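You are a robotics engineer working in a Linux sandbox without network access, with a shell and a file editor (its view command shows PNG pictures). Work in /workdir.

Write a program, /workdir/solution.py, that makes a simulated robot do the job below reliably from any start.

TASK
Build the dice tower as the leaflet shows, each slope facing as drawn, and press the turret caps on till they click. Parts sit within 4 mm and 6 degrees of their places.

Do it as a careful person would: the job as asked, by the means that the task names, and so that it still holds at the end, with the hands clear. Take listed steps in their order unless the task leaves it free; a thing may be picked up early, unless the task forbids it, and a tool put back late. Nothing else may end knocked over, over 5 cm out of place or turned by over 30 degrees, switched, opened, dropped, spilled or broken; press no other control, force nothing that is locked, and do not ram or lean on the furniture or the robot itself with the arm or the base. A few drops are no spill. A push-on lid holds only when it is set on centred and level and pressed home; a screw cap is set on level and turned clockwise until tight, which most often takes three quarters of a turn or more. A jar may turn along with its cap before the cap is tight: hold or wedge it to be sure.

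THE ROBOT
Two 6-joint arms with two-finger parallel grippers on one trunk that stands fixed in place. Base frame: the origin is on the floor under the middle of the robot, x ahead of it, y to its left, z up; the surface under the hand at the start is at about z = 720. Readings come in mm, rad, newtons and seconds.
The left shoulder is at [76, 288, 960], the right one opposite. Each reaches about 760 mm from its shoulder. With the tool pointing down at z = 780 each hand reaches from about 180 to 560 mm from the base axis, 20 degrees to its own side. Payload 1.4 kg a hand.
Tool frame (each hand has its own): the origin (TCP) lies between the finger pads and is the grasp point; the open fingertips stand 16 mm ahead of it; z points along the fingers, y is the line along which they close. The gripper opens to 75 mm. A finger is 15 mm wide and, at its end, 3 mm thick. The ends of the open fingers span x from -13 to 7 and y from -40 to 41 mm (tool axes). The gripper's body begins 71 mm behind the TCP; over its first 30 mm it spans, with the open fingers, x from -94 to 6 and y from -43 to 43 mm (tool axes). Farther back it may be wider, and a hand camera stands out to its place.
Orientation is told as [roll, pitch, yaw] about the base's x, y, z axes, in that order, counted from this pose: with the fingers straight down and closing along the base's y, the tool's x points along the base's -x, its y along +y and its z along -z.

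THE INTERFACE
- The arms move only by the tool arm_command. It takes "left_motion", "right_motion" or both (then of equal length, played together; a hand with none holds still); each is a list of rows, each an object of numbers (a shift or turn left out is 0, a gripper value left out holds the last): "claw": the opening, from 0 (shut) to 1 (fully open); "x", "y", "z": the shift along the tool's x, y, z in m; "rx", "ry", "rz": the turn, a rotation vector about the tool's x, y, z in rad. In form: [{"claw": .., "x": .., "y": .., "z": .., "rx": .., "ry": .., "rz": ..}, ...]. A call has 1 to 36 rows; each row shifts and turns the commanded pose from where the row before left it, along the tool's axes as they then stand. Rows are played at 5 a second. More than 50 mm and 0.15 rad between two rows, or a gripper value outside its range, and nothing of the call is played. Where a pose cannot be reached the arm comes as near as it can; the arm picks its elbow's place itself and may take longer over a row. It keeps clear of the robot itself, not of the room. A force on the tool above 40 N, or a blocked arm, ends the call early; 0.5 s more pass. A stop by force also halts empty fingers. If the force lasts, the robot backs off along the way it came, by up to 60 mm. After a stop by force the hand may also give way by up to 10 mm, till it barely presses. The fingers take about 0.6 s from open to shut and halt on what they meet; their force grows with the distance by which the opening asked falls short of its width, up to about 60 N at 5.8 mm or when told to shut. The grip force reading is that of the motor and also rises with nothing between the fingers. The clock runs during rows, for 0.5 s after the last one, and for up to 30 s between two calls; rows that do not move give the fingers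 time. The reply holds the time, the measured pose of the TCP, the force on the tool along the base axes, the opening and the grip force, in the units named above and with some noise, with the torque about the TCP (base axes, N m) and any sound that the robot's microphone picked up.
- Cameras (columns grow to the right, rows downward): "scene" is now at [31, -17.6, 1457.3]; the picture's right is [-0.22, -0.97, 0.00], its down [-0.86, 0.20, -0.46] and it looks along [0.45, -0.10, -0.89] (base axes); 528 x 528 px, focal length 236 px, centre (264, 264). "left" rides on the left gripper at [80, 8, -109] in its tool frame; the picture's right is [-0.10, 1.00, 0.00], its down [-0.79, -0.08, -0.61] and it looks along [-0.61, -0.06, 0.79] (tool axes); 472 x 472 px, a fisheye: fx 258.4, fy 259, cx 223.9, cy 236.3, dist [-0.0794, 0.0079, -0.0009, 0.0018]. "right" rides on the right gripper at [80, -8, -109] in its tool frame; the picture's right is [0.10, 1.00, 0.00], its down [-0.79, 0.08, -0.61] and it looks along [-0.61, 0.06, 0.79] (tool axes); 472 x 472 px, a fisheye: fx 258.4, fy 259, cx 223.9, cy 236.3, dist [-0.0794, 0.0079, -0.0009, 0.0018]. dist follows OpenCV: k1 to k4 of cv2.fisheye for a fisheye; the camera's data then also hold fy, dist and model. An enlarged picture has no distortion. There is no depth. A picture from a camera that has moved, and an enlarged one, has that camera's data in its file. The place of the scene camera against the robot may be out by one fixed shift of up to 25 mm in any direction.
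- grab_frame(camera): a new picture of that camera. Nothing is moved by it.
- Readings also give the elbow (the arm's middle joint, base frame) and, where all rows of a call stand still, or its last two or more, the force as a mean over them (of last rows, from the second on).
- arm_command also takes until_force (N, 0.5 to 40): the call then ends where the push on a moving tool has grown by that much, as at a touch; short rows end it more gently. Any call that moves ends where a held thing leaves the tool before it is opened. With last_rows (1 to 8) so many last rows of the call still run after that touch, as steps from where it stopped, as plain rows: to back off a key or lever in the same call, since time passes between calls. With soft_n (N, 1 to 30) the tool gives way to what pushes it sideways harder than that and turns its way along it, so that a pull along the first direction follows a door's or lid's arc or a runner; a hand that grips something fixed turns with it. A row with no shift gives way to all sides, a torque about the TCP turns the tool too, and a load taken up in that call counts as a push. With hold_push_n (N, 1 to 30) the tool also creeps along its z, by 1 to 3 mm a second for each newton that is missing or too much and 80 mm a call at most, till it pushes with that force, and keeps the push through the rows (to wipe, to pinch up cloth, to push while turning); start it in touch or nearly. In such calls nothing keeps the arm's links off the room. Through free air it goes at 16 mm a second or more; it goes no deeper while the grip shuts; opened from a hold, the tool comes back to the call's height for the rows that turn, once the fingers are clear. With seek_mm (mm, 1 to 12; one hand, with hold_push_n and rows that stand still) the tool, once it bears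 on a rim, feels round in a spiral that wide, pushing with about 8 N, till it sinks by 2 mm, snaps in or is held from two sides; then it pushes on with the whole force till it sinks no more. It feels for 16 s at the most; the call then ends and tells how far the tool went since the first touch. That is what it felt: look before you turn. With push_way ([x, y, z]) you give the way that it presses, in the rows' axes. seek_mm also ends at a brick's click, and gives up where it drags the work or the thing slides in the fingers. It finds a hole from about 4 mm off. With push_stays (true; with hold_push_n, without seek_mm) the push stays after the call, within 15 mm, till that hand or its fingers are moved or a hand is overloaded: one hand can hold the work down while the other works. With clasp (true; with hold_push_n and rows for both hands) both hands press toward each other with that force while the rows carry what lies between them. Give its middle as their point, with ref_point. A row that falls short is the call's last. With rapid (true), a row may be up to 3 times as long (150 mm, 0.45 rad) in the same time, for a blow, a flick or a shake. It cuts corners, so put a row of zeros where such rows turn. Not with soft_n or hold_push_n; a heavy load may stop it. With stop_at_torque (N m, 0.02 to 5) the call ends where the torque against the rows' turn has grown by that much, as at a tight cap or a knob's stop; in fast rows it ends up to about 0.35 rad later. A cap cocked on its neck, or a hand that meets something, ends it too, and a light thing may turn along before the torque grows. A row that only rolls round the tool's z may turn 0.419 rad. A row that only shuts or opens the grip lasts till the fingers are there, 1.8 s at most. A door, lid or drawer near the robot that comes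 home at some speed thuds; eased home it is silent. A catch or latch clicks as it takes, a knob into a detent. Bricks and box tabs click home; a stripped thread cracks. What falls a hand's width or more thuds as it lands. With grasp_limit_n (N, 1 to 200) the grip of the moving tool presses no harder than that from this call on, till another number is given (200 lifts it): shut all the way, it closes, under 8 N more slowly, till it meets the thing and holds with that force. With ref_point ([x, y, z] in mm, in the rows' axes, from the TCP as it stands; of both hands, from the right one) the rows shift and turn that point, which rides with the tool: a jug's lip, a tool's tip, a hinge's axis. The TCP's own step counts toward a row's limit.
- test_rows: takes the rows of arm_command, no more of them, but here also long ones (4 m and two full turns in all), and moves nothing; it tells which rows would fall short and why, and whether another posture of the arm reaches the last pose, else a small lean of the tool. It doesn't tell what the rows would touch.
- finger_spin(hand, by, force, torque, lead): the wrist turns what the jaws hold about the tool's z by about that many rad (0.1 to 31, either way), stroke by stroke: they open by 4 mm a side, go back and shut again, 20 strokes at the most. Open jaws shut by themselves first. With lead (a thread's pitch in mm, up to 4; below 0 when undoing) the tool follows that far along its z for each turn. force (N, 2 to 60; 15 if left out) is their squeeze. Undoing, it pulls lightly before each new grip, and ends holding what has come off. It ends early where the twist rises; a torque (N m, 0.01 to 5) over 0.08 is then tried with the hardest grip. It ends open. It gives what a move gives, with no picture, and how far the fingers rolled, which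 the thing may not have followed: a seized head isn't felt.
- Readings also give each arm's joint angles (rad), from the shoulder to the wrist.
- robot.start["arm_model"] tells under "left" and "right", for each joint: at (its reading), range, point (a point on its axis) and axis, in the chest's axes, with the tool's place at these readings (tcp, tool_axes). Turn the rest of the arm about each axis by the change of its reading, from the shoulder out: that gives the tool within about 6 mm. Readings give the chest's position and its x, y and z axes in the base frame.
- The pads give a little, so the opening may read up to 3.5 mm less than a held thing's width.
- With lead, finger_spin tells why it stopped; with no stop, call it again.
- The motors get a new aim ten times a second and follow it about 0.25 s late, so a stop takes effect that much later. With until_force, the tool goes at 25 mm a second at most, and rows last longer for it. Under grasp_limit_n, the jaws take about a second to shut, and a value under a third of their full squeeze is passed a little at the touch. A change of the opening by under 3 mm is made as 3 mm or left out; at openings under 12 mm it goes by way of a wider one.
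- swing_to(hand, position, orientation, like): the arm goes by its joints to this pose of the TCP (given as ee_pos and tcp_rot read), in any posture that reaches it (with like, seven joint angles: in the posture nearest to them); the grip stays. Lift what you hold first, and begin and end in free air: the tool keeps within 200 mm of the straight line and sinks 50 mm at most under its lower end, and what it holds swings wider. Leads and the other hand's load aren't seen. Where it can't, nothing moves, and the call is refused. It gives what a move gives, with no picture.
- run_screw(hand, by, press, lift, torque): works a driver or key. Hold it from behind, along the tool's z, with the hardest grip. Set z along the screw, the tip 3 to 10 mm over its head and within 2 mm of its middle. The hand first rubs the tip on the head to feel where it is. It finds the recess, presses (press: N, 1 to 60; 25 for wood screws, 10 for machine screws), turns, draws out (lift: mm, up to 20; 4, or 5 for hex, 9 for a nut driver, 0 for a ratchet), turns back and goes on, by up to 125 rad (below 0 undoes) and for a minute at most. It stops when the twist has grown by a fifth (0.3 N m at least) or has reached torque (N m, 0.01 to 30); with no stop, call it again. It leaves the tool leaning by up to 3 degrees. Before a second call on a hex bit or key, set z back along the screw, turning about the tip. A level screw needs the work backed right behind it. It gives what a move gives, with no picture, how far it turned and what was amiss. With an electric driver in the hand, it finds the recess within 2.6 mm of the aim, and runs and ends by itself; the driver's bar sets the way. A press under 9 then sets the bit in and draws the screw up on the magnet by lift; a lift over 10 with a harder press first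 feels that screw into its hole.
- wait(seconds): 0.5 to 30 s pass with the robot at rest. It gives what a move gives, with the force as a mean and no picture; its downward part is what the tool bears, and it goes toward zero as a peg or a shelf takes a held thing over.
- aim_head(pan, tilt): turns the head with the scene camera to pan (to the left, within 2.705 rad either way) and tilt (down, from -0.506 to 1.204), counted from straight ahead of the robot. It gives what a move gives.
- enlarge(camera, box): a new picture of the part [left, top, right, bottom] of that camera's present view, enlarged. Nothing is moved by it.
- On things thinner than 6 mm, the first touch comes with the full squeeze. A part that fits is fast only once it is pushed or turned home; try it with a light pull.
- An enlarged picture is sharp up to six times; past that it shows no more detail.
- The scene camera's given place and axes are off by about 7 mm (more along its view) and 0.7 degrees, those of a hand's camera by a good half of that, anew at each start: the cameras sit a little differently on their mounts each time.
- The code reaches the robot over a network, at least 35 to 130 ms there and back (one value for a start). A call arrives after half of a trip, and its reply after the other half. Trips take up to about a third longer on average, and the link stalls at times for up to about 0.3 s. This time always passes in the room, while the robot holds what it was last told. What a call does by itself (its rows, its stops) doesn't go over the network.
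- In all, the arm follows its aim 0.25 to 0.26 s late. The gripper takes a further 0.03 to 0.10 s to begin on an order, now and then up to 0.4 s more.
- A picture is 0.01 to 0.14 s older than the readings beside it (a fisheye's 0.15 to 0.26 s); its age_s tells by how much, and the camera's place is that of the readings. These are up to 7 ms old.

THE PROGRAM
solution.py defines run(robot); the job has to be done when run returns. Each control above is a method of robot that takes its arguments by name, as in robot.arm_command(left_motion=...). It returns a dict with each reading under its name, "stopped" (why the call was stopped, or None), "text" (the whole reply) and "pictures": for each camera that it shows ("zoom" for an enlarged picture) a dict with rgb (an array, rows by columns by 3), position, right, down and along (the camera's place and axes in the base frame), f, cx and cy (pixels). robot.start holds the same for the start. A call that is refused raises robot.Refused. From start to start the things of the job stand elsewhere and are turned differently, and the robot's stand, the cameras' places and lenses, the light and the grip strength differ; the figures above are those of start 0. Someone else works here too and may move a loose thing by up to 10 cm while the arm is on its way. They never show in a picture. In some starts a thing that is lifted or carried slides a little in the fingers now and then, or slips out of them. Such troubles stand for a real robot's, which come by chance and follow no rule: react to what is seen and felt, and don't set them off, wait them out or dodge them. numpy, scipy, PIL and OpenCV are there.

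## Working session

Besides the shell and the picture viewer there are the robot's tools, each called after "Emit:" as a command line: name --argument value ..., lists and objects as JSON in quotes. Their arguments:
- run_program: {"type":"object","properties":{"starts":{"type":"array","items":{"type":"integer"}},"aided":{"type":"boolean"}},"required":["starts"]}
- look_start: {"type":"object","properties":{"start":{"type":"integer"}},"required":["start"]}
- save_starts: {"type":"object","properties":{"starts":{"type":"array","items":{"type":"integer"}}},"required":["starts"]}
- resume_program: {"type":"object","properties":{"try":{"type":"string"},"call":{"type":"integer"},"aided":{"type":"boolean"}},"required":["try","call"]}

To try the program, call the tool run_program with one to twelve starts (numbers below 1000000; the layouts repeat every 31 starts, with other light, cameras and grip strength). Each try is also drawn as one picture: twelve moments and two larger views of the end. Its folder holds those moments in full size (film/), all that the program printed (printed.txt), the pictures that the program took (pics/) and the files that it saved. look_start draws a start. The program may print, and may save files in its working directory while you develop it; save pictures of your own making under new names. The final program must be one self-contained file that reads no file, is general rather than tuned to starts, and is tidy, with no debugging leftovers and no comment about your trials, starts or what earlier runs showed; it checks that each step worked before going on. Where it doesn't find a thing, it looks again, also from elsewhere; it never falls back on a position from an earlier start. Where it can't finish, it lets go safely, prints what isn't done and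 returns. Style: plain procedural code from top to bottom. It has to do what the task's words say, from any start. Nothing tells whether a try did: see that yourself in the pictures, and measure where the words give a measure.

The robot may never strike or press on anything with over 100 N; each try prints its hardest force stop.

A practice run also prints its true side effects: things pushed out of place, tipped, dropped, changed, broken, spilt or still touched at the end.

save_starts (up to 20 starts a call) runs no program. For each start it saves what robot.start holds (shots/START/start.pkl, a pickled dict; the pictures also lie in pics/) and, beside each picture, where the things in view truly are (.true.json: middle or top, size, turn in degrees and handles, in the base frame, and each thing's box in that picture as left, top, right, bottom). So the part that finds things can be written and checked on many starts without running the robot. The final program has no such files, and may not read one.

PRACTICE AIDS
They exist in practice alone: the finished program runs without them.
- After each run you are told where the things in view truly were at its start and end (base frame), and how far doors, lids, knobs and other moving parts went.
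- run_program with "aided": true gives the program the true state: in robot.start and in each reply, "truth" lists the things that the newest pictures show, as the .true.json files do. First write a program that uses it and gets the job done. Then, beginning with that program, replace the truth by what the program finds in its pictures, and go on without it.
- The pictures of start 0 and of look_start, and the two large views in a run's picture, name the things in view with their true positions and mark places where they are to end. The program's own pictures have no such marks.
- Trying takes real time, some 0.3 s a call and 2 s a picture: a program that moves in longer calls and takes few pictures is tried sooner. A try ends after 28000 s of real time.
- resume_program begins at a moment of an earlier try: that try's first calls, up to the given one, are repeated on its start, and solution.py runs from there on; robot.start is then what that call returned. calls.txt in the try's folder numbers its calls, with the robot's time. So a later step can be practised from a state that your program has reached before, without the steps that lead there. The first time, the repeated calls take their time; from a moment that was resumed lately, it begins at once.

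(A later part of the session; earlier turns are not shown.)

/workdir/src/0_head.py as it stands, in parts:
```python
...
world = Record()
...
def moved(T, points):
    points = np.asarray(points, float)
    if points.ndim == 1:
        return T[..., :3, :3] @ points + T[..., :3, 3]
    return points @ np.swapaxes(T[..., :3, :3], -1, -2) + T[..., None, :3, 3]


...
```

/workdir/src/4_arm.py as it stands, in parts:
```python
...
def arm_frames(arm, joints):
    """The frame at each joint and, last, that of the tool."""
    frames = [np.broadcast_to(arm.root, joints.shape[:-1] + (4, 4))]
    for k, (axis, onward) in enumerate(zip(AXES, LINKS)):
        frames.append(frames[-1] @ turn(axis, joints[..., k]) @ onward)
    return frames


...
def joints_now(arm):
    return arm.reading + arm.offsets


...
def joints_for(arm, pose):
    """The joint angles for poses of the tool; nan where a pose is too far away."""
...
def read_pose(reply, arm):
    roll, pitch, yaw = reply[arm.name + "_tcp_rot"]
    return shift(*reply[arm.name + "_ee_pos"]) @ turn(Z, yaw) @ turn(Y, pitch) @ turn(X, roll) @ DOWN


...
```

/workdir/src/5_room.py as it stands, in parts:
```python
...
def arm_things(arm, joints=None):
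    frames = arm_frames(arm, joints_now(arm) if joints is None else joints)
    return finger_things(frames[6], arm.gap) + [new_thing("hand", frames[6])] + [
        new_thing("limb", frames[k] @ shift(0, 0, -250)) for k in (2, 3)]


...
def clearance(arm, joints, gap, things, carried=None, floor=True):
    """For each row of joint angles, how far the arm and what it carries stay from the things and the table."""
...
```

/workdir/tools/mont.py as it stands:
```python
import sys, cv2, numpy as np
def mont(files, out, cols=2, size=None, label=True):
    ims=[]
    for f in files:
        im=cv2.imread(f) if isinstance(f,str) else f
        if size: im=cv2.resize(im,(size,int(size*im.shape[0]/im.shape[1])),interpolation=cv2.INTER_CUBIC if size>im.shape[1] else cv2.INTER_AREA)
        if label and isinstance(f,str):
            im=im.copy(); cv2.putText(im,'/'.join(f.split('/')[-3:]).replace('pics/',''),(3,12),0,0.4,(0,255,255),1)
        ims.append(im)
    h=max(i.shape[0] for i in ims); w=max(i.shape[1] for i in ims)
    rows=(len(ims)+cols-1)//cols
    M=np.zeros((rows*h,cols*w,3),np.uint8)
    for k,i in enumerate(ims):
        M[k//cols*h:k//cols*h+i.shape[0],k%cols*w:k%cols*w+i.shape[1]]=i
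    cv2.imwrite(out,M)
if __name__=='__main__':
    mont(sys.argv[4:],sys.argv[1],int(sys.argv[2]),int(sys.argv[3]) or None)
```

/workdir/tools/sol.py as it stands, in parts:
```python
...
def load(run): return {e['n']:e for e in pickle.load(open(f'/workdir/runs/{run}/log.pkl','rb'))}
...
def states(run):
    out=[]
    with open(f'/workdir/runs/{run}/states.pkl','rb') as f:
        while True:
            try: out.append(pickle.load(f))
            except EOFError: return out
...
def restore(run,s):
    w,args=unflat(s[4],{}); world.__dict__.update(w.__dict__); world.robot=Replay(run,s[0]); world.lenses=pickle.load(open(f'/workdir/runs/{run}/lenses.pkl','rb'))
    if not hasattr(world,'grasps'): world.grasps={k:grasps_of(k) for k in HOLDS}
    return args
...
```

View /workdir/runs/016_start2/film.png

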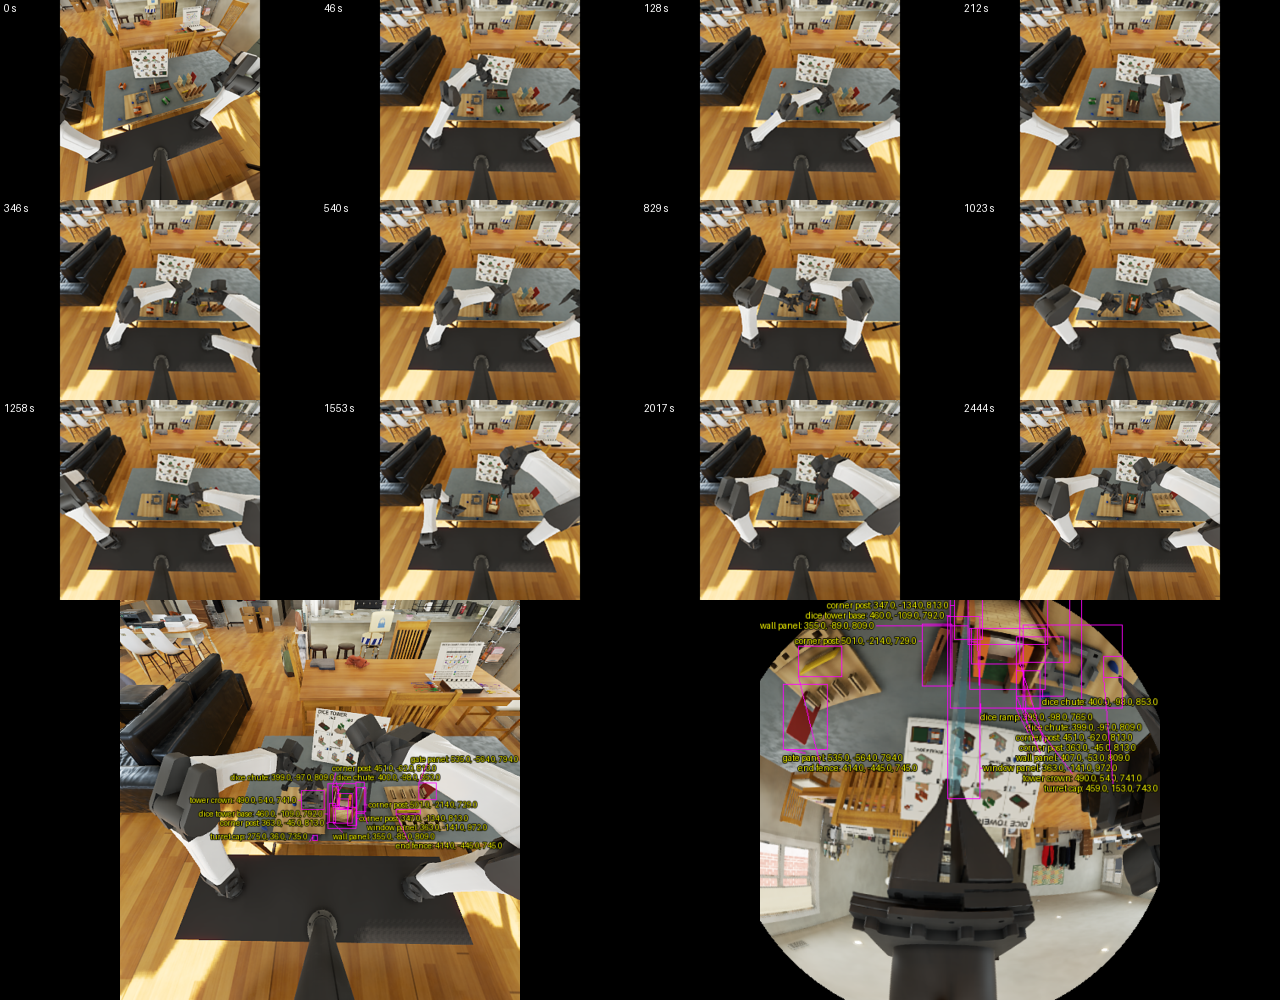

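```bash
cd /workdir && cat > tools/tru.py <<'E'
"""tru.py run name [a b]: changes of the true places of things with that name"""
import pickle,numpy as np,sys
R=pickle.load(open(f'/workdir/runs/{sys.argv[1]}/readings.pkl','rb')); last=None
a,b=(int(sys.argv[3]),int(sys.argv[4])) if len(sys.argv)>3 else (0,1e9)
for r in R:
    if r[1]=='truth' and a<=r[0]<=b:
        now=[(*e['centre'],e['yaw'],e['tilt']) for e in r[2] if sys.argv[2] in e['name']]
        if last is None or len(now)!=len(last) or np.abs(np.array(now)-np.array(last))[:,[0,1,2,4]].max(initial=0)>2.5:
            print(r[0],' '.join('[%d %d %d y%d t%d]'%n for n in now)); last=now
E
python3 tools/tru.py 016_start2 post 500 900 | cut -c1-200 | head -60; cat > /tmp/s3.py <<'E'
import sys; sys.path.insert(0,'/workdir/tools')
from sol import *
R=[r for r in pickle.load(open(f'/workdir/runs/016_start2/readings.pkl','rb')) if r[1]!='truth' and 968<=r[0]<=972]
for r in R:
    d=r[2]; print(r[0],r[1],d['left_ee_pos'],d['left_joint angles'],d['left_elbow'],d['left_contact_force'], np.round(r[3][0],2))
E
python3 /tmp/s3.py;  awk '$1>=966 && $1<=971' runs/016_start2/trace.txt | cut -c1-400
```

```text
500 [443 -79 813 y-14 t0] [357 -57 832 y-15 t1] [352 -518 813 y-87 t0] [355 -573 813 y-87 t0]
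519 [443 -79 813 y-14 t0] [356 -57 822 y-14 t1] [352 -518 813 y-87 t0] [355 -573 813 y-87 t0]
520 [443 -79 813 y-14 t0] [355 -57 814 y-14 t0] [352 -518 813 y-87 t0] [355 -573 813 y-87 t0]
551 [443 -79 813 y-14 t0] [355 -57 813 y-14 t0] [351 -518 897 y-87 t1] [355 -573 813 y-87 t0]
553 [443 -79 813 y-14 t0] [355 -57 813 y-14 t0] [438 -194 898 y-104 t1] [355 -573 813 y-87 t0]
560 [443 -79 813 y-14 t0] [355 -57 813 y-14 t0] [423 -166 831 y-104 t1] [355 -573 813 y-87 t0]
561 [443 -79 813 y-14 t0] [355 -57 813 y-14 t0] [422 -166 828 y-104 t0] [355 -573 813 y-87 t0]
569 [443 -79 813 y-14 t0] [355 -57 813 y-14 t0] [423 -166 832 y-104 t1] [355 -573 813 y-87 t0]
576 [443 -79 813 y-14 t0] [355 -57 813 y-14 t0] [421 -166 822 y-104 t0] [355 -573 813 y-87 t0]
577 [443 -79 813 y-14 t0] [355 -57 813 y-14 t0] [421 -166 814 y-104 t0] [355 -573 813 y-87 t0]
601 [443 -79 813 y-14 t0] [355 -57 813 y-14 t0] [421 -166 813 y-103 t0] [355 -573 894 y-87 t0]
603 [443 -79 813 y-14 t0] [355 -57 813 y-14 t0] [421 -166 813 y-103 t0] [308 -160 900 y76 t2]
611 [443 -79 813 y-14 t0] [355 -57 813 y-14 t0] [421 -166 813 y-103 t0] [335 -144 831 y76 t0]
619 [443 -79 813 y-14 t0] [355 -57 813 y-14 t0] [421 -166 813 y-103 t0] [334 -144 823 y76 t0]
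620 [443 -79 813 y-14 t0] [355 -57 813 y-14 t0] [421 -166 813 y-103 t0] [334 -144 814 y75 t0]
667 [443 -79 813 y-14 t0] [355 -57 813 y-14 t0] [421 -166 813 y-103 t0] [333 -145 886 y76 t1]
669 [443 -79 813 y-14 t0] [355 -57 813 y-14 t0] [421 -166 813 y-103 t0] [306 -160 884 y77 t2]
676 [443 -79 813 y-14 t0] [355 -57 813 y-14 t0] [421 -166 813 y-103 t0] [333 -145 820 y76 t0]
677 [443 -79 813 y-14 t0] [355 -57 813 y-14 t0] [421 -166 813 y-103 t0] [333 -144 817 y77 t0]
698 [443 -77 814 y-12 t0] [354 -59 814 y-12 t0] [424 -166 814 y-101 t0] [334 -147 817 y79 t2]
699 [443 -78 813 y-12 t0] [354 -59 813 y-12 t0] [424 -166 813 y-101 t0] [334 -147 823 y77 t1]
700 [443 -78 813 y-12 t0] [354 -59 813 y-12 t0] [424 -166 813 y-101 t0] [334 -147 818 y79 t2]
707 [443 -78 813 y-12 t0] [354 -59 813 y-12 t0] [424 -166 813 y-101 t0] [334 -147 822 y79 t2]
734 [443 -77 813 y-11 t0] [354 -61 813 y-10 t0] [426 -165 813 y-100 t0] [336 -148 817 y79 t1]
735 [443 -77 813 y-11 t0] [354 -61 813 y-10 t0] [426 -165 813 y-100 t0] [337 -148 814 y78 t1]
748 [443 -77 813 y-11 t0] [354 -60 813 y-10 t0] [426 -165 813 y-100 t0] [339 -147 836 y79 t2]
752 [443 -77 813 y-11 t0] [354 -60 813 y-10 t0] [426 -165 813 y-100 t0] [343 -145 829 y81 t3]
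764 [443 -76 813 y-11 t0] [354 -60 813 y-10 t0] [426 -165 813 y-100 t0] [346 -145 829 y77 t2]
768 [443 -76 813 y-11 t0] [354 -60 813 y-10 t0] [426 -165 813 y-100 t0] [338 -150 831 y81 t2]
769 [443 -76 813 y-11 t0] [354 -60 813 y-10 t0] [426 -165 813 y-100 t0] [336 -149 825 y81 t1]
770 [443 -76 813 y-11 t0] [354 -60 813 y-10 t0] [426 -165 813 y-100 t0] [338 -149 831 y81 t2]
771 [443 -76 813 y-11 t0] [354 -60 813 y-10 t0] [426 -165 813 y-100 t0] [338 -150 828 y81 t2]
786 [443 -76 813 y-11 t0] [354 -60 813 y-10 t0] [426 -165 813 y-100 t0] [336 -150 824 y81 t1]
787 [443 -76 813 y-11 t0] [354 -60 813 y-10 t0] [426 -165 813 y-100 t0] [337 -150 828 y80 t1]
808 [443 -76 813 y-11 t0] [354 -60 813 y-10 t0] [426 -165 813 y-100 t0] [337 -149 819 y81 t1]
809 [443 -76 813 y-11 t0] [354 -60 813 y-10 t0] [426 -165 813 y-100 t0] [339 -149 814 y78 t1]
969 arm_command [286.6, 166.7, 856.2] [-0.119, 1.056, 0.0, 1.941, 1.489, 0.536, 0.796] [308.1, 329.1, 1089.9] [-1.2, -1.2, 1.1] [-0.62  0.68  1.15  0.93  0.74  0.48]
970 arm_command [319.7, 152.2, 833.5] [-0.073, 1.168, 0.0, 1.831, 1.477, 0.38, 0.841] [321.9, 319.2, 1064.1] [-2.9, 0.6, 2.3] [-0.62  0.68  1.15  0.93  0.74  0.48]
971 swing_to [303.1, 151.7, 833.8] [-0.077, 1.166, 0.0, 1.895, 1.475, 0.398, 0.864] [322.0, 320.0, 1064.1] [1.2, 0.7, 0.3] [-0.62  0.68  1.15  0.93  0.74  0.48]
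972 arm_command [301.2, 151.7, 833.2] [-0.077, 1.166, 0.0, 1.899, 1.477, 0.407, 0.883] [322.0, 320.0, 1064.1] [-0.4, -0.5, 1.2] [ 0.07  1.19  1.91  1.46  1.16 -0.89]
 966 1540.6   = look_at_part True q 0.87 [1.7 -0.4 1.3][-0.1 -0.7 0.5] tilt 1.2 vs truth [2.3 1.7 1.8]
 966 1540.6  build_in right place[381 -154 744 -10] T[379 -155 869 20]
 966 1540.6   = route right 2 cpu 0.1
 968 1548.2   = look_at_part True q 0.79 [-2.1 0.3 -5.3][0.1 0.7 -0.3] tilt 0.9 vs truth [-2.1 -0.0 0.7]
 968 1548.2   post_watch right step9
 968 1548.2    = route left 1 cpu 0.0
 969 1550.5    !! {9: 'left hand out of reach, approached as far as the arm can: row 5 (row 5: joint 4 at its end (1 is at the shoulder); short by 7.0 mm and 0.035 rad)', 18: "left joints allow a turn about the tool's 
 970 1552.3    !! {'stopped': 'stopped in row 7 (left hand): the arm was blocked (forearm on something outside); the commanded pose is now the measured one', 'the left forearm leant on something, up to 46 N': '', 'hard
 971 1553.1    !! {'the left forearm leant on something, up to 15 N': '', 'hardest press of base, trunk or arm so far': '45 N', 'stops so far': 1, 17: 'the left forearm leant on something, up to 15 N', 22: 'stops so fa
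 971 1553.1    RAISE post_watch Trouble('the left arm was stopped: stopped in row 7 (left hand): the arm was blocked (forearm on something outside); the commanded pose is now the measured one')
 971 1553.1 back_off left
```

```bash
cd /workdir && cat > /tmp/s3.py <<'E'
import sys; sys.path.insert(0,'/workdir/tools')
from sol import *
s=pickle.load(open('/workdir/shots/0/start.pkl','rb'))
print([j['range'] for j in s['arm_model']['left']['joints']] if 'joints' in s['arm_model']['left'] else s['arm_model']['left'])
for st in (0,1,2,3,4,5,8,9):
  R=[r for r in pickle.load(open(f'/workdir/runs/016_start{st}/readings.pkl','rb')) if r[1]!='truth']
  bad=[False,False]
  for r in R:
    d=r[2]
    for k,h in enumerate(('left','right')):
        if r[3] and r[3][k] is not None and r[1]=='arm_command':
            q=np.delete(d[h+'_joint angles'],2); e=np.abs(q-r[3][k]).max()>0.08
            if e and not bad[k]: first=r[0]; print(st,r[0],h,q,np.round(r[3][k],3),end=' ') if 0 else None; bad[k]=(r[0],q,r[3][k])
            if not e and bad[k]:
                if r[0]-bad[k][0]>2: print(st,h,bad[k],'till',r[0])
                bad[k]=False
  print(st,bad)
E
python3 /tmp/s3.py | cut -c1-300; grep -h "out of reach" runs/016_start*/trace.txt | cut -c1-220 | head; python3 tools/tru.py 016_start2 post 810 1100 | cut -c1-200 | head -12
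```

```text
{'at': [0.62029, 0.40561, 0.0, 1.47794, 1.25402, 1.55753, 0.6079], 'range': [[-2.58309, 3.01942], [-1.53589, 2.05949], [0.0, 0.0], [0.03491, 3.05433], [-1.53589, 1.53589], [0.03491, 3.10669], [-2.05949, 2.05949]], 'point': [[60.0, 300.0, -40.9], [76.3, 288.4, 0.0], [76.3, 288.4, 0.0], [161.0, 227.8,
0 [(2, array([-0.9 ,  0.3 ,  1.39,  1.31,  1.58,  0.01]), array([0.9, 0.3, 1.4, 1.3, 0. , 0. ])), (4, array([-0.9 ,  0.3 ,  1.4 ,  1.3 ,  1.57, -0.01]), array([-0.9,  0.3,  1.4,  1.3,  0. ,  0. ]))]
1 [(2, array([-0.9 ,  0.3 ,  1.4 ,  1.3 ,  1.58,  0.  ]), array([0.9, 0.3, 1.4, 1.3, 0. , 0. ])), (4, array([-0.9 ,  0.3 ,  1.4 ,  1.3 ,  1.57,  0.  ]), array([-0.9,  0.3,  1.4,  1.3,  0. ,  0. ]))]
2 [(2, array([-0.9 ,  0.29,  1.39,  1.3 ,  1.57,  0.  ]), array([0.9, 0.3, 1.4, 1.3, 0. , 0. ])), (4, array([-0.9 ,  0.3 ,  1.4 ,  1.3 ,  1.57, -0.  ]), array([-0.9,  0.3,  1.4,  1.3,  0. ,  0. ]))]
3 [(2, array([-0.9 ,  0.3 ,  1.4 ,  1.29,  1.57, -0.  ]), array([0.9, 0.3, 1.4, 1.3, 0. , 0. ])), (4, array([-0.89,  0.3 ,  1.4 ,  1.29,  1.57,  0.  ]), array([-0.9,  0.3,  1.4,  1.3,  0. ,  0. ]))]
4 [(2, array([-0.9 ,  0.3 ,  1.39,  1.3 ,  1.57,  0.  ]), array([0.9, 0.3, 1.4, 1.3, 0. , 0. ])), (4, array([-0.9 ,  0.29,  1.4 ,  1.3 ,  1.57, -0.  ]), array([-0.9,  0.3,  1.4,  1.3,  0. ,  0. ]))]
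5 [(2, array([-0.9 ,  0.3 ,  1.4 ,  1.3 ,  1.57, -0.  ]), array([0.9, 0.3, 1.4, 1.3, 0. , 0. ])), (4, array([-0.9 ,  0.29,  1.4 ,  1.3 ,  1.58,  0.  ]), array([-0.9,  0.3,  1.4,  1.3,  0. ,  0. ]))]
8 [(2, array([-0.9 ,  0.3 ,  1.4 ,  1.3 ,  1.57, -0.  ]), array([0.9, 0.3, 1.4, 1.3, 0. , 0. ])), (4, array([-0.9 ,  0.3 ,  1.4 ,  1.29,  1.57,  0.  ]), array([-0.9,  0.3,  1.4,  1.3,  0. ,  0. ]))]
9 [(2, array([-0.9 ,  0.3 ,  1.39,  1.3 ,  1.58,  0.  ]), array([0.9, 0.3, 1.4, 1.3, 0. , 0. ])), (4, array([-0.9 ,  0.3 ,  1.4 ,  1.29,  1.57, -0.  ]), array([-0.9,  0.3,  1.4,  1.3,  0. ,  0. ]))]
 159  324.3     !! {9: 'left hand out of reach, approached as far as the arm can: row 1 (row 1: the arm would meet the other arm; short by 15.0 mm and 0.052 rad)'}
 293  548.7     !! {9: 'left hand out of reach, approached as far as the arm can: row 1 (row 1: the arm would meet the other arm; short by 30.0 mm and 0.035 rad)'}
 294  549.5     !! {9: 'left hand out of reach, approached as far as the arm can: row 1 (row 1: the arm would meet the other arm; short by 33.0 mm and 0.07 rad)'}
 295  550.2     !! {9: 'left hand out of reach, approached as far as the arm can: row 1 (row 1: the arm would meet the other arm; short by 34.0 mm and 0.087 rad)'}
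 297  551.8     !! {9: 'left hand out of reach, approached as far as the arm can: row 1 (row 1: the arm would meet the other arm; short by 36.0 mm and 0.087 rad)'}
 298  552.6     !! {9: 'left hand out of reach, approached as far as the arm can: row 1 (row 1: the arm would meet the other arm; short by 38.0 mm and 0.087 rad)'}
 299  553.3     !! {9: 'left hand out of reach, approached as far as the arm can: row 1 (row 1: the arm would meet the other arm; short by 39.0 mm and 0.087 rad)'}
 301  554.8     !! {9: 'left hand out of reach, approached as far as the arm can: row 1 (row 1: the arm would meet the other arm; short by 42.0 mm and 0.087 rad)'}
 302  555.6     !! {9: 'left hand out of reach, approached as far as the arm can: row 1 (row 1: the arm would meet the other arm; short by 40.0 mm and 0.105 rad)'}
 303  556.4     !! {9: 'left hand out of reach, approached as far as the arm can: row 1 (row 1: the arm would meet the other arm; short by 42.0 mm and 0.105 rad)'}
810 [443 -76 813 y-11 t0] [354 -60 813 y-10 t0] [426 -165 813 y-100 t0] [339 -149 814 y79 t1]
1013 [443 -77 813 y-10 t0] [354 -60 813 y-10 t0] [429 -167 814 y-100 t2] [338 -150 814 y79 t1]
1014 [443 -77 813 y-10 t0] [354 -60 813 y-10 t0] [427 -164 814 y-100 t0] [338 -148 814 y80 t0]
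1017 [443 -77 813 y-10 t0] [351 -59 814 y-10 t2] [426 -164 814 y-101 t1] [334 -147 814 y80 t3]
1020 [443 -77 813 y-10 t0] [355 -60 814 y-10 t0] [431 -164 814 y-100 t3] [339 -148 814 y80 t1]
1031 [454 -58 813 y-12 t0] [366 -39 813 y-12 t0] [501 -214 729 y65 t90] [347 -127 813 y78 t0]
1038 [452 -62 813 y-10 t0] [363 -45 813 y-10 t0] [501 -214 729 y65 t90] [347 -134 813 y80 t0]
1094 [452 -62 813 y-10 t0] [363 -45 813 y-10 t0] [501 -214 729 y65 t90] [347 -137 814 y80 t2]
1095 [452 -62 813 y-10 t0] [363 -45 813 y-10 t0] [501 -214 729 y65 t90] [347 -134 813 y80 t0]
```

```bash
cd /workdir && for s in 0 1 2 3 4 5 8 9; do echo "== $s"; grep "out of reach" runs/016_start$s/trace.txt | sed 's/  */ /g; s/out of reach, approached as far as the arm can//; s/(1 is at the shoulder)//' | awk '{n=$1; $2=$3=$4=""; if (n>last+12) print; last=n}' | cut -c1-150; grep -c "out of reach" runs/016_start$s/trace.txt; done; python3 - <<'E'
import pickle
s=pickle.load(open('/workdir/shots/0/start.pkl','rb')); print(s['arm_model']['left']['range'],s['arm_model']['right']['range']); print(s['text'][:1500])
E
```

```text
== 0
0
== 1
0
== 2
159    'left hand : row 1 (row 1: the arm would meet the other arm; short by 15.0 mm and 0.052 rad)'}
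293    'left hand : row 1 (row 1: the arm would meet the other arm; short by 30.0 mm and 0.035 rad)'}
374    'left hand : row 2 (row 2: the arm would meet the other arm; short by 6.0 mm and 0.017 rad)', 18: "left joints allow a turn about the tool's z 
404    'left hand : row 1 (row 1: the arm would meet the other arm; short by 28.0 mm and 0.105 rad)'}
607    "left hand : row 6 (row 6: the arm would meet the robot's body; short by 4.0 mm and 0.017 rad)", 18: "left joints allow a turn about the tool's
635    'left hand : row 2 (row 2: joint 4 at its end ; short by 19.0 mm and 0.052 rad)', 18: "left joints allow a turn about the tool's
671    'left hand : row 1 (row 1: joint 4 at its end ; short by 19.0 mm and 0.052 rad)', 18: "left joints allow a turn about the tool's
822    'left hand : row 2 (row 2: joint 4 at its end ; short by 44.0 mm and 0.14 rad)'}
844    'left hand : row 2 (row 2: joint 4 at its end ; short by 33.0 mm and 0.14 rad)'}
896    'left hand : row 3 (row 3: joint 4 at its end ; short by 5.0 mm and 0.017 rad)'}
910    'left hand : row 3 (row 3: joint 4 at its end ; short by 18.0 mm and 0.087 rad)', 18: "left joints allow a turn about the tool's
953    'left hand : row 1 (row 1: joint 4 at its end ; short by 30.0 mm and 0.122 rad)'}
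969    'left hand : row 5 (row 5: joint 4 at its end ; short by 7.0 mm and 0.035 rad)', 18: "left joints allow a turn about the tool's
1014    press of base, trunk or arm so far': '45 N', 'stops so far': 1, 17: 'right hand : row 4 (row 4: the arm would meet the other arm; short by 9.0
1138    press of base, trunk or arm so far': '45 N', 'stops so far': 1, 17: 'right hand : row 3 (row 3: joint 4 at its end ; short
1178    press of base, trunk or arm so far': '45 N', 'stops so far': 1, 17: 'right hand : row 2 (row 2: joint 4 at its end ; short
70
== 3
0
== 4
0
== 5
0
== 8
0
== 9
0
[[-2.58309, 3.01942], [-1.53589, 2.05949], [0.0, 0.0], [0.03491, 3.05433], [-1.53589, 1.53589], [0.03491, 3.10669], [-2.05949, 2.05949]] [[-2.58309, 3.01942], [-1.53589, 2.05949], [0.0, 0.0], [0.03491, 3.05433], [-1.53589, 1.53589], [0.03491, 3.10669], [-2.05949, 2.05949]]
time: 0.0
left_ee_pos: [321.4, 79.8, 944.2]
left_tcp_rot: [-0.014, 0.004, -0.012]
left_contact_force: [-0.3, -0.5, 0.1]
left_wrist_torque: [-0.03, 0.01, 0.0]
left_finger_gap: 75.0
left_gripper_force: 0.1
left_joint angles: [0.62, 0.405, 0.0, 1.478, 1.253, 1.557, 0.607]
left_elbow: [161.0, 228.0, 1203.0]
right_ee_pos: [269.6, -575.3, 945.1]
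right_tcp_rot: [-0.01, -0.002, -0.012]
right_contact_force: [0.6, 0.1, 0.1]
right_wrist_torque: [-0.03, 0.02, 0.0]
right_finger_gap: 75.0
right_gripper_force: 0.1
right_joint angles: [-0.824, 0.393, 0.0, 1.491, 1.25, 1.576, -0.813]
right_elbow: [141.7, -389.0, 1204.1]
chest position: [-0.1, 0.1, 960.0]
chest axes: [[1.0, -0.0002, 0.0], [0.0002, 1.0, 0.0], [0.0, 0.0, 1.0]]
head pan, tilt: [-0.223, 1.091]
```

```bash
cd /workdir && awk '$1>=146 && $1<=162' runs/016_start2/trace.txt | sed 's/  */ /g' | cut -c1-220; cat > /tmp/s3.py <<'E'
import sys; sys.path.insert(0,'/workdir/tools')
from sol import *
def armsat(run,n):
    s=[s for s in states(run) if s[0]<=n][-1]; restore(run,s)
    r=[r for r in pickle.load(open(f'/workdir/runs/{run}/readings.pkl','rb')) if r[1]!='truth' and r[0]<=n][-1]
    for a in world.arms: a.reading=joints_for(a,read_pose(r[2],a)); a.gap=r[2][a.name+'_finger_gap']
for run,n in (('016_start2',159),('016_start2',1014),('016_start2',607)):
    armsat(run,n); L,Rr=world.arms
    print(run,n,L.reading,Rr.reading)
    for off in (0,1):
        if off: L.offsets=L.offsets*0; Rr.offsets=Rr.offsets*0
        fa,fb=arm_frames(L,joints_now(L)),arm_frames(Rr,joints_now(Rr))
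        print('  clear',clearance(L,joints_now(L)[None],L.gap,arm_things(Rr),floor=False),clearance(Rr,joints_now(Rr)[None],Rr.gap,arm_things(L),floor=False))
    print('  L',[f[:3,3].round().tolist() for f in fa[2:]]); print('  R',[f[:3,3].round().tolist() for f in fb[2:]])
    print('  camL',moved(fa[6],(92,0,-125)),'camR',moved(fb[6],(92,0,-125)))
E
python3 /tmp/s3.py
```

```text
 146 307.7 = line_up 0.80 in 3
 149 307.7 = look_at_work 95/1081 91/605 d [0.0 0.0 0.1][0.1 -0.1 -0.0] in base [-0.1 -0.6 146.6 0.1 0.4 -0.1] cpu 0.5 vs truth [-2.6 1.4 -0.0]
 154 316.1 = line_up 0.80 in 5
 155 318.1 !! {17: "left joints allow a turn about the tool's z of: [0.349, -1.396]"}
 155 318.1 lower_to left step0 0
 156 320.4 !! {17: "left joints allow a turn about the tool's z of: [0.175, -1.396]"}
 157 322.0 = push_on [1.3 1.3 -6.0] z 896.5 F[-2.2 -1.4 7.1]
 158 323.5 !! {19: "left joints allow a turn about the tool's z of: [0.0, -1.396]"}
 158 323.5 = push_on [-1.3 1.3 -6.0] z 896.3 F[-0.2 -1.3 7.2]
 159 324.3 !! {9: 'left hand out of reach, approached as far as the arm can: row 1 (row 1: the arm would meet the other arm; short by 15.0 mm and 0.052 rad)'}
 159 324.3 = push_on [-1.3 -1.3 -6.0] z 896.5 F[-0.5 -0.4 4.8]
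 160 325.8 = push_on [1.3 -1.3 -6.0] z 897.1 F[-0.8 -0.8 4.9]
 162 330.1 = push_on [0.0 1.8 -8.0] z 895.1 F[-1.0 -4.0 9.1]
016_start2 159 [-1.03  0.69  1.25  0.7  -0.4  -0.66] [-0.06 -0.3   2.34  0.56 -0.9  -0.79]
  clear [23.27] [24.41]
  clear [9.53] [12.94]
  L [[157.0, 139.0, 1163.0], [287.0, -75.0, 1130.0], [305.0, -106.0, 1065.0], [305.0, -106.0, 1065.0], [364.0, -126.0, 905.0]]
  R [[3.0, -296.0, 1212.0], [248.0, -312.0, 1155.0], [286.0, -315.0, 1091.0], [286.0, -315.0, 1091.0], [332.0, -207.0, 966.0]]
  camL [221.61 -85.02 952.06] camR [ 253.89 -340.14  955.03]
016_start2 1014 [-0.58  0.99  0.75  1.19  0.88  0.44] [0.45 0.22 1.93 0.7  0.19 0.66]
  clear [33.] [24.45]
  clear [27.39] [15.77]
  L [[261.0, 169.0, 1106.0], [472.0, 32.0, 1126.0], [485.0, 23.0, 1054.0], [485.0, 23.0, 1054.0], [411.0, -67.0, 928.0]]
  R [[130.0, -267.0, 1218.0], [344.0, -164.0, 1134.0], [364.0, -155.0, 1063.0], [364.0, -155.0, 1063.0], [380.0, -153.0, 892.0]]
  camL [399.55  84.43 958.24] camR [ 253.72 -125.6   977.72]
016_start2 607 [-1.05  0.29  2.57 -0.47  0.04  0.5 ] [ 0.25 -0.23  2.24  0.73 -0.61 -0.89]
  clear [33.] [33.]
  clear [33.] [33.]
  L [[107.0, 218.0, 1213.0], [170.0, 109.0, 995.0], [195.0, 65.0, 941.0], [195.0, 65.0, 941.0], [251.0, -3.0, 793.0]]
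  R [[21.0, -310.0, 1217.0], [260.0, -248.0, 1167.0], [288.0, -241.0, 1098.0], [288.0, -241.0, 1098.0], [304.0, -167.0, 944.0]]
  camL [222.37 145.72 827.17] camR [ 262.65 -312.42  978.13]
```

```bash
cd /workdir && tools/show 016_start1 640 760 120 | sed 's/= look_at_work.* d / LW /; s/= look_at_part/LP/' | cut -c1-70
```

```text
 641 1176.2 = line_up 0.88 in 7
 644 1176.2  LW [-0.0 0.1 0.1][-0.0
 651 1188.9 = line_up 0.92 in 7
 652 1190.9 lower_to right step8 0
 657 1202.3 = lower_to True h -0.1
 658 1203.9 = push_on [0.0 0.0 -6.0] z 874.6 F[0.1 0.3 4.2]
 658 1203.9 let_go right 80
 660 1207.2 = set_fingers 13.0 -> 13.0
 664 1209.8  LW [1.1 0.8 1.2][0.0 -
 664 1209.8 do_step step9
 664 1209.8 = plan_hop right grasp[0 0 118 4] T[520 -418 853 30] place
 665 1217.5 take right window@[524 -419 728 -10 0] grasp[0 0 118 4] T[
 666 1219.1 = set_fingers 24.0 -> 24.0
 668 1224.5 LP True q 0.86 [3.8 -2.8 -3.0][-0.5 0.8 0.1] tilt 0.9 vs t
 669 1226.3 = line_up 1.52 in 1
 671 1228.9 LP True q 0.80 [0.9 -0.6 4.1][0.1 0.0 -0.1] tilt 0.9 vs tr
 674 1233.9 = line_up 0.50 in 3
 675 1235.5 = set_fingers 0.0 -> 3.0
 677 1238.2 LP True q 0.85 [0.5 -1.0 -0.8][-0.7 -0.7 0.1] tilt 1.0 vs 
 677 1238.2 build_in right place[413 -92 742 -13] T[409 -92 867 30]
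 679 1244.2 LP True q 0.91 [0.8 3.1 -0.2][0.2 -0.5 3.5] tilt 0.9 vs tr
 679 1244.2 post_watch right step9
 681 1255.0 hover_at right step9 156
 684 1255.0  LW [-5.8 -1.1 2.
 691 1268.5 = line_up 0.85 in 6
 694 1268.5  LW [-0.6 -0.7 -0.
 700 1280.4 = line_up 0.72 in 6
 701 1282.4 lower_to right step9 140
 702 1284.2 = lower_to True h 140.2
 702 1284.2 hover_at right step9 132
 705 1284.2  LW [0.1 0.0 0.2][
 709 1292.8 = line_up 0.72 in 4
 712 1292.8  LW [0.5 -0.1 -0.0
 713 1296.4 = line_up 0.62 in 1
 714 1298.4 lower_to right step9 0
 719 1310.0 = lower_to True h 0.4
 720 1311.6 = push_on [0.0 0.0 -6.0] z 866.3 F[0.9 0.5 3.2]
 720 1311.6 let_go right 80
 722 1314.8 = set_fingers 13.0 -> 13.0
 726 1317.4  LW [-0.6 0.6 2.5][-
 726 1317.4 do_step step10
 726 1317.4 = plan_hop right grasp[0 0 127 4] T[499 -526 861 40] place
 728 1330.8 take right gate@[504 -527 728 -10 0] grasp[0 0 127 4] T[49
 729 1332.4 = set_fingers 24.0 -> 24.0
 731 1338.0 LP True q 0.78 [4.5 -2.6 3.0][-0.7 -0.3 0.3] tilt 0.7 vs t
 732 1339.9 = line_up 2.02 in 1
 734 1342.5 LP True q 0.73 [-1.8 -1.2 0.5][0.0 0.2 -0.1] tilt 0.7 vs t
 735 1344.4 = line_up 1.05 in 1
 736 1346.0 = set_fingers 0.0 -> 3.0
 738 1348.6 LP True q 0.75 [-0.0 -0.4 -0.2][-0.1 -0.2 -0.1] tilt 1.4 v
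 738 1348.6 build_in right place[467 -60 743 77] T[466 -65 876 40]
 740 1354.9 LP True q 0.83 [0.2 1.3 0.5][0.6 -0.1 -0.1] tilt 0.9 vs tr
 740 1354.9 post_watch right step10
 741 1361.9 hover_at right step10 156
 744 1361.9  LW [-0.2 -
 747 1369.3 = line_up 0.50 in 2
 750 1369.3  LW [-0.0 -
 751 1373.1 = line_up 0.58 in 1
 752 1375.1 lower_to right step10 140
 753 1376.9 = lower_to True h 140.3
 753 1376.9 hover_at right step10 132
 756 1376.9  LW [-0.0 0
 759 1384.0 = line_up 0.50 in 3
 760 1386.0 lower_to right step10 0
```

```bash
cd /workdir && python3 tools/tru.py 016_start3 post | cut -c1-160 | head; python3 tools/tru.py 016_start3 chute | cut -c1-160 | sed -n 1,14p;  grep "do_step\|ready_base\|take \|set_down \|build_in \|post_watch" runs/016_start3/trace.txt | sed 's/  */ /g' | cut -c1-120 | head -30; for s in 0 1 2 3 4 5 8; do echo "== $s"; grep -A3 "build_in [lr]\|set_down [lr]" runs/016_start$s/trace.txt | grep look_at_part | sed 's/.*q 0\.//; s/ tilt.*//' | tr '\n' ';'; echo; done
```

```text
1 [250 -245 814 y-96 t7] [243 -310 813 y-96 t0] [238 -364 813 y-96 t0] [233 -419 813 y-96 t0]
259 [248 -245 901 y-95 t7] [243 -310 813 y-96 t0] [238 -364 813 y-96 t0] [233 -419 813 y-96 t0]
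261 [256 -161 729 y-89 t90] [243 -310 813 y-96 t0] [238 -364 813 y-96 t0] [233 -419 813 y-96 t0]
282 [256 -161 729 y-90 t90] [246 -310 902 y-95 t0] [238 -364 813 y-96 t0] [233 -419 813 y-96 t0]
284 [256 -161 729 y-90 t90] [458 -6 904 y-103 t1] [238 -364 813 y-96 t0] [233 -419 813 y-96 t0]
290 [256 -161 729 y-90 t90] [427 -24 829 y-101 t0] [238 -364 813 y-96 t0] [233 -419 813 y-96 t0]
296 [256 -161 729 y-90 t90] [430 -24 831 y-102 t0] [238 -364 813 y-96 t0] [233 -419 813 y-96 t0]
304 [256 -161 729 y-90 t90] [429 -24 822 y-102 t1] [238 -364 813 y-96 t0] [233 -419 813 y-96 t0]
305 [256 -161 729 y-90 t90] [428 -25 814 y-102 t0] [238 -364 813 y-96 t0] [233 -419 813 y-96 t0]
1 [418 221 750 y60 t0] [250 351 750 y-113 t0]
159 [417 222 804 y59 t0] [250 351 750 y-113 t0]
161 [375 -62 916 y167 t1] [250 351 750 y-113 t0]
168 [373 -60 890 y168 t0] [250 351 750 y-113 t0]
177 [374 -59 885 y169 t1] [250 351 750 y-113 t0]
178 [374 -60 854 y167 t1] [250 351 750 y-113 t0]
179 [375 -60 826 y167 t1] [250 351 750 y-113 t0]
180 [374 -59 810 y168 t1] [250 351 750 y-113 t0]
198 [375 -59 809 y169 t0] [251 351 805 y-113 t0]
200 [375 -59 809 y169 t0] [459 333 750 y-95 t0]
223 [375 -59 809 y169 t0] [458 333 804 y-95 t0]
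225 [375 -59 809 y169 t0] [375 -59 912 y-13 t0]
232 [375 -59 809 y169 t0] [373 -58 891 y-12 t0]
238 [374 -59 809 y169 t0] [374 -59 883 y-12 t1]
 49 112.7 ready_base 
 49 112.7 take right base@[501 -68 720 170 0] grasp[80 57 20 10] T[410 -111 748 20]
 62 149.8 set_down right place[578 -493 720 84] T[530 -405 748 20]
 71 172.0 ready_base 
 71 172.0 take right base@[577 -492 720 84 0] grasp[80 57 20 10] T[528 -409 748 10]
 84 197.1 set_down right place[380 -70 720 -13] T[469 -32 748 10]
 93 218.0 ready_base 
 93 218.0 do_step step0
 94 225.8 take left ramp@[501 90 720 139 0] grasp[0 0 26 58] T[500 91 754 10]
 104 244.6 set_down left place[376 510 720 113] T[375 511 754 10]
 112 261.5 do_step step0
 112 261.5 take left ramp@[374 508 720 113 0] grasp[-20 0 26 58] T[383 486 753 30]
 123 284.8 build_in left place[384 -67 744 -13] T[361 -62 777 30]
 126 294.8 post_watch left step0
 149 332.1 do_step step1
 151 342.7 take left chute@[431 214 728 59 0] grasp[-20 0 26 58] T[423 199 762 20]
 160 361.3 build_in left place[384 -66 787 167] T[401 -70 821 20]
 162 368.6 post_watch left step1
 187 408.1 do_step step2
 189 418.9 take left chute@[265 346 728 -114 0] grasp[0 0 26 58] T[266 347 762 10]
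 199 437.0 set_down left place[559 216 720 -86] T[559 218 754 10]
 201 441.5 RAISE set_down Trouble('the left arm was stopped: stopped in row 11 (left hand): the held thing left the tool
 213 453.8 do_step step2
 213 453.8 take left chute@[474 326 728 -96 0] grasp[0 0 26 58] T[474 328 762 20]
 224 483.4 build_in left place[384 -66 831 -13] T[382 -65 864 20]
 227 492.8 post_watch left step2
 247 521.2 do_step step3
 248 529.7 take right post@[257 -262 730 -6 8] grasp[0 0 130 18] T[257 -247 867 12]
 260 550.8 build_in right place[438 -33 728 -13] T[437 -35 865 20]
 262 554.3 RAISE build_in Trouble('the right arm was stopped: stopped in row 8 (right hand): the held thing left the too
== 0
84 [-0.2 0.1 -0.0][0.0 0.4 -0.1];61 [0.1 -0.2 0.5][-1.4 -0.2 0.0];74 [-0.3 -0.0 0.3][-0.1 0.3 -0.3];77 [-0.0 -0.0 -0.0][-0.1 0.0 0.0];74 [0.1 0.1 -0.0][-0.0 -0.1 0.2];75 [0.0 -0.0 -0.2][-0.0 0.1 0.1];84 [0.2 -0.1 0.1][0.1 -0.1 0.1];81 [0.2 0.8 0.1][0.3 -0.1 0.4];70 [-4.3 -0.3 -0.4][0.0 1.6 -2.4];79 [0.1 -0.1 -0.2][-0.3 0.0 0.4];78 [-1.7 0.1 -0.2][0.0 0.7 0.1];
== 1
85 [-0.1 -0.1 -0.1][-0.2 0.2 -0.0];88 [-0.0 -0.0 -0.1][0.1 0.0 -0.1];76 [0.0 0.0 -0.0][0.1 -0.0 -0.1];85 [-0.0 -0.1 0.1][0.1 0.0 0.0];80 [-0.2 0.1 -0.1][0.1 0.1 0.1];88 [0.0 -0.1 0.2][-0.0 0.0 -0.1];81 [0.1 -0.0 0.0][-0.0 -0.1 0.0];84 [0.0 0.2 0.1][0.4 -0.1 -0.1];86 [0.9 -0.3 -2.3][-0.1 -0.5 0.0];86 [-0.2 0.1 -0.1][0.1 0.0 0.1];83 [-2.6 0.5 -1.1][0.3 1.6 0.1];95 [-0.7 -3.7 1.5][-0.4 0.1 0.1];91 [0.8 3.1 -0.2][0.2 -0.5 3.5];83 [0.2 1.3 0.5][0.6 -0.1 -0.1];84 [-0.1 0.1 0.1][0.1 -0.1 -0.1];86 [0.0 -0.0 -0.1][-0.0 0.1 0.0];87 [0.0 -0.1 0.1][-0.0 0.0 -0.1];88 [-0.2 -0.3 0.5][-0.3 0.1 -0.1];87 [-0.3 -0.2 0.5][-0.3 0.1 -0.1];
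== 2
86 [0.1 -0.1 -0.1][-0.1 0.1 -0.1];88 [2.3 -0.9 -8.2][-1.0 -5.1 -0.0];75 [0.1 -0.0 -0.2][0.0 0.2 -0.0];76 [0.1 -0.1 0.0][-0.1 -0.1 -0.0];63 [-0.3 -0.1 0.6][0.0 0.2 0.2];85 [-0.2 -1.2 2.3][-0.8 0.1 0.2];86 [-0.0 0.5 -0.1][0.1 0.0 0.1];87 [-1.2 0.1 3.0][0.1 0.7 0.1];85 [0.1 -1.6 0.2][-1.3 0.0 0.7];80 [-0.2 -1.8 -2.5][-1.1 0.2 -0.1];84 [-3.4 0.3 -1.1][0.1 1.6 0.2];93 [-0.3 -3.2 2.1][0.1 -0.0 0.1];79 [-2.1 0.3 -5.3][0.1 0.7 -0.3];85 [0.3 -0.0 -2.1][0.1 1.2 -0.0];89 [0.2 0.2 -0.5][0.0 0.2 0.0];87 [-3.5 0.4 -2.2][0.2 1.9 0.0];
== 3
70 [0.7 -0.3 -0.0][-0.2 -0.1 0.2];75 [0.0 -0.1 -0.1][0.0 -0.0 0.1];75 [-0.0 0.1 0.0][0.1 0.0 -0.0];77 [-1.5 0.1 -2.0][0.3 2.8 -0.1];78 [0.0 0.0 -0.0][0.0 -0.2 0.0];79 [0.7 -0.1 -0.2][-0.0 -0.4 -0.1];83 [-0.3 0.0 -0.0][-0.0 0.1 0.7];
== 4
65 [0.1 -0.8 -4.5][-2.5 -0.5 -0.1];74 [0.1 -0.3 -0.3][-0.2 -0.1 -0.1];
== 5
81 [0.0 -0.1 -0.1][-0.0 0.0 0.0];72 [-0.1 -0.2 -0.2][-0.6 -0.1 -0.1];75 [-1.9 0.3 -2.4][0.9 3.5 -0.4];77 [0.1 -0.0 0.4][-0.1 -0.1 0.2];69 [-0.1 -0.0 0.0][-0.0 0.1 -0.1];79 [-0.2 -0.0 -0.1][-0.0 0.2 0.1];83 [-0.8 -1.2 -1.2][-0.4 0.3 0.5];84 [0.1 1.0 0.4][0.5 -0.1 0.2];85 [-0.3 -0.1 0.8][-0.0 0.1 -0.2];83 [0.0 -0.1 0.0][-0.0 -0.0 -0.0];83 [-0.2 0.4 -0.7][0.1 0.1 0.3];80 [-0.9 -0.0 -0.9][0.0 0.8 -0.0];83 [0.1 -0.1 -0.4][0.1 0.4 0.0];89 [0.1 -3.3 1.2][-0.4 -0.0 -0.6];92 [7.6 -0.5 0.6][-0.2 -3.3 -0.0];84 [-0.1 0.2 -1.6][-0.8 0.3 -0.1];80 [-0.3 0.0 0.3][-0.0 -0.1 -0.1];
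== 8
86 [-0.0 0.0 0.0][0.1 -0.0 0.0];34 [0.0 0.0 0.0][0.0 0.0 0.0];77 [0.0 -0.0 -0.1][0.0 -0.0 0.0];77 [-1.2 0.2 -1.3][0.4 2.0 -0.1];70 [0.0 0.0 -0.1][-0.0 0.2 0.0];66 [0.1 0.0 0.0][0.1 -0.1 -0.1];
```

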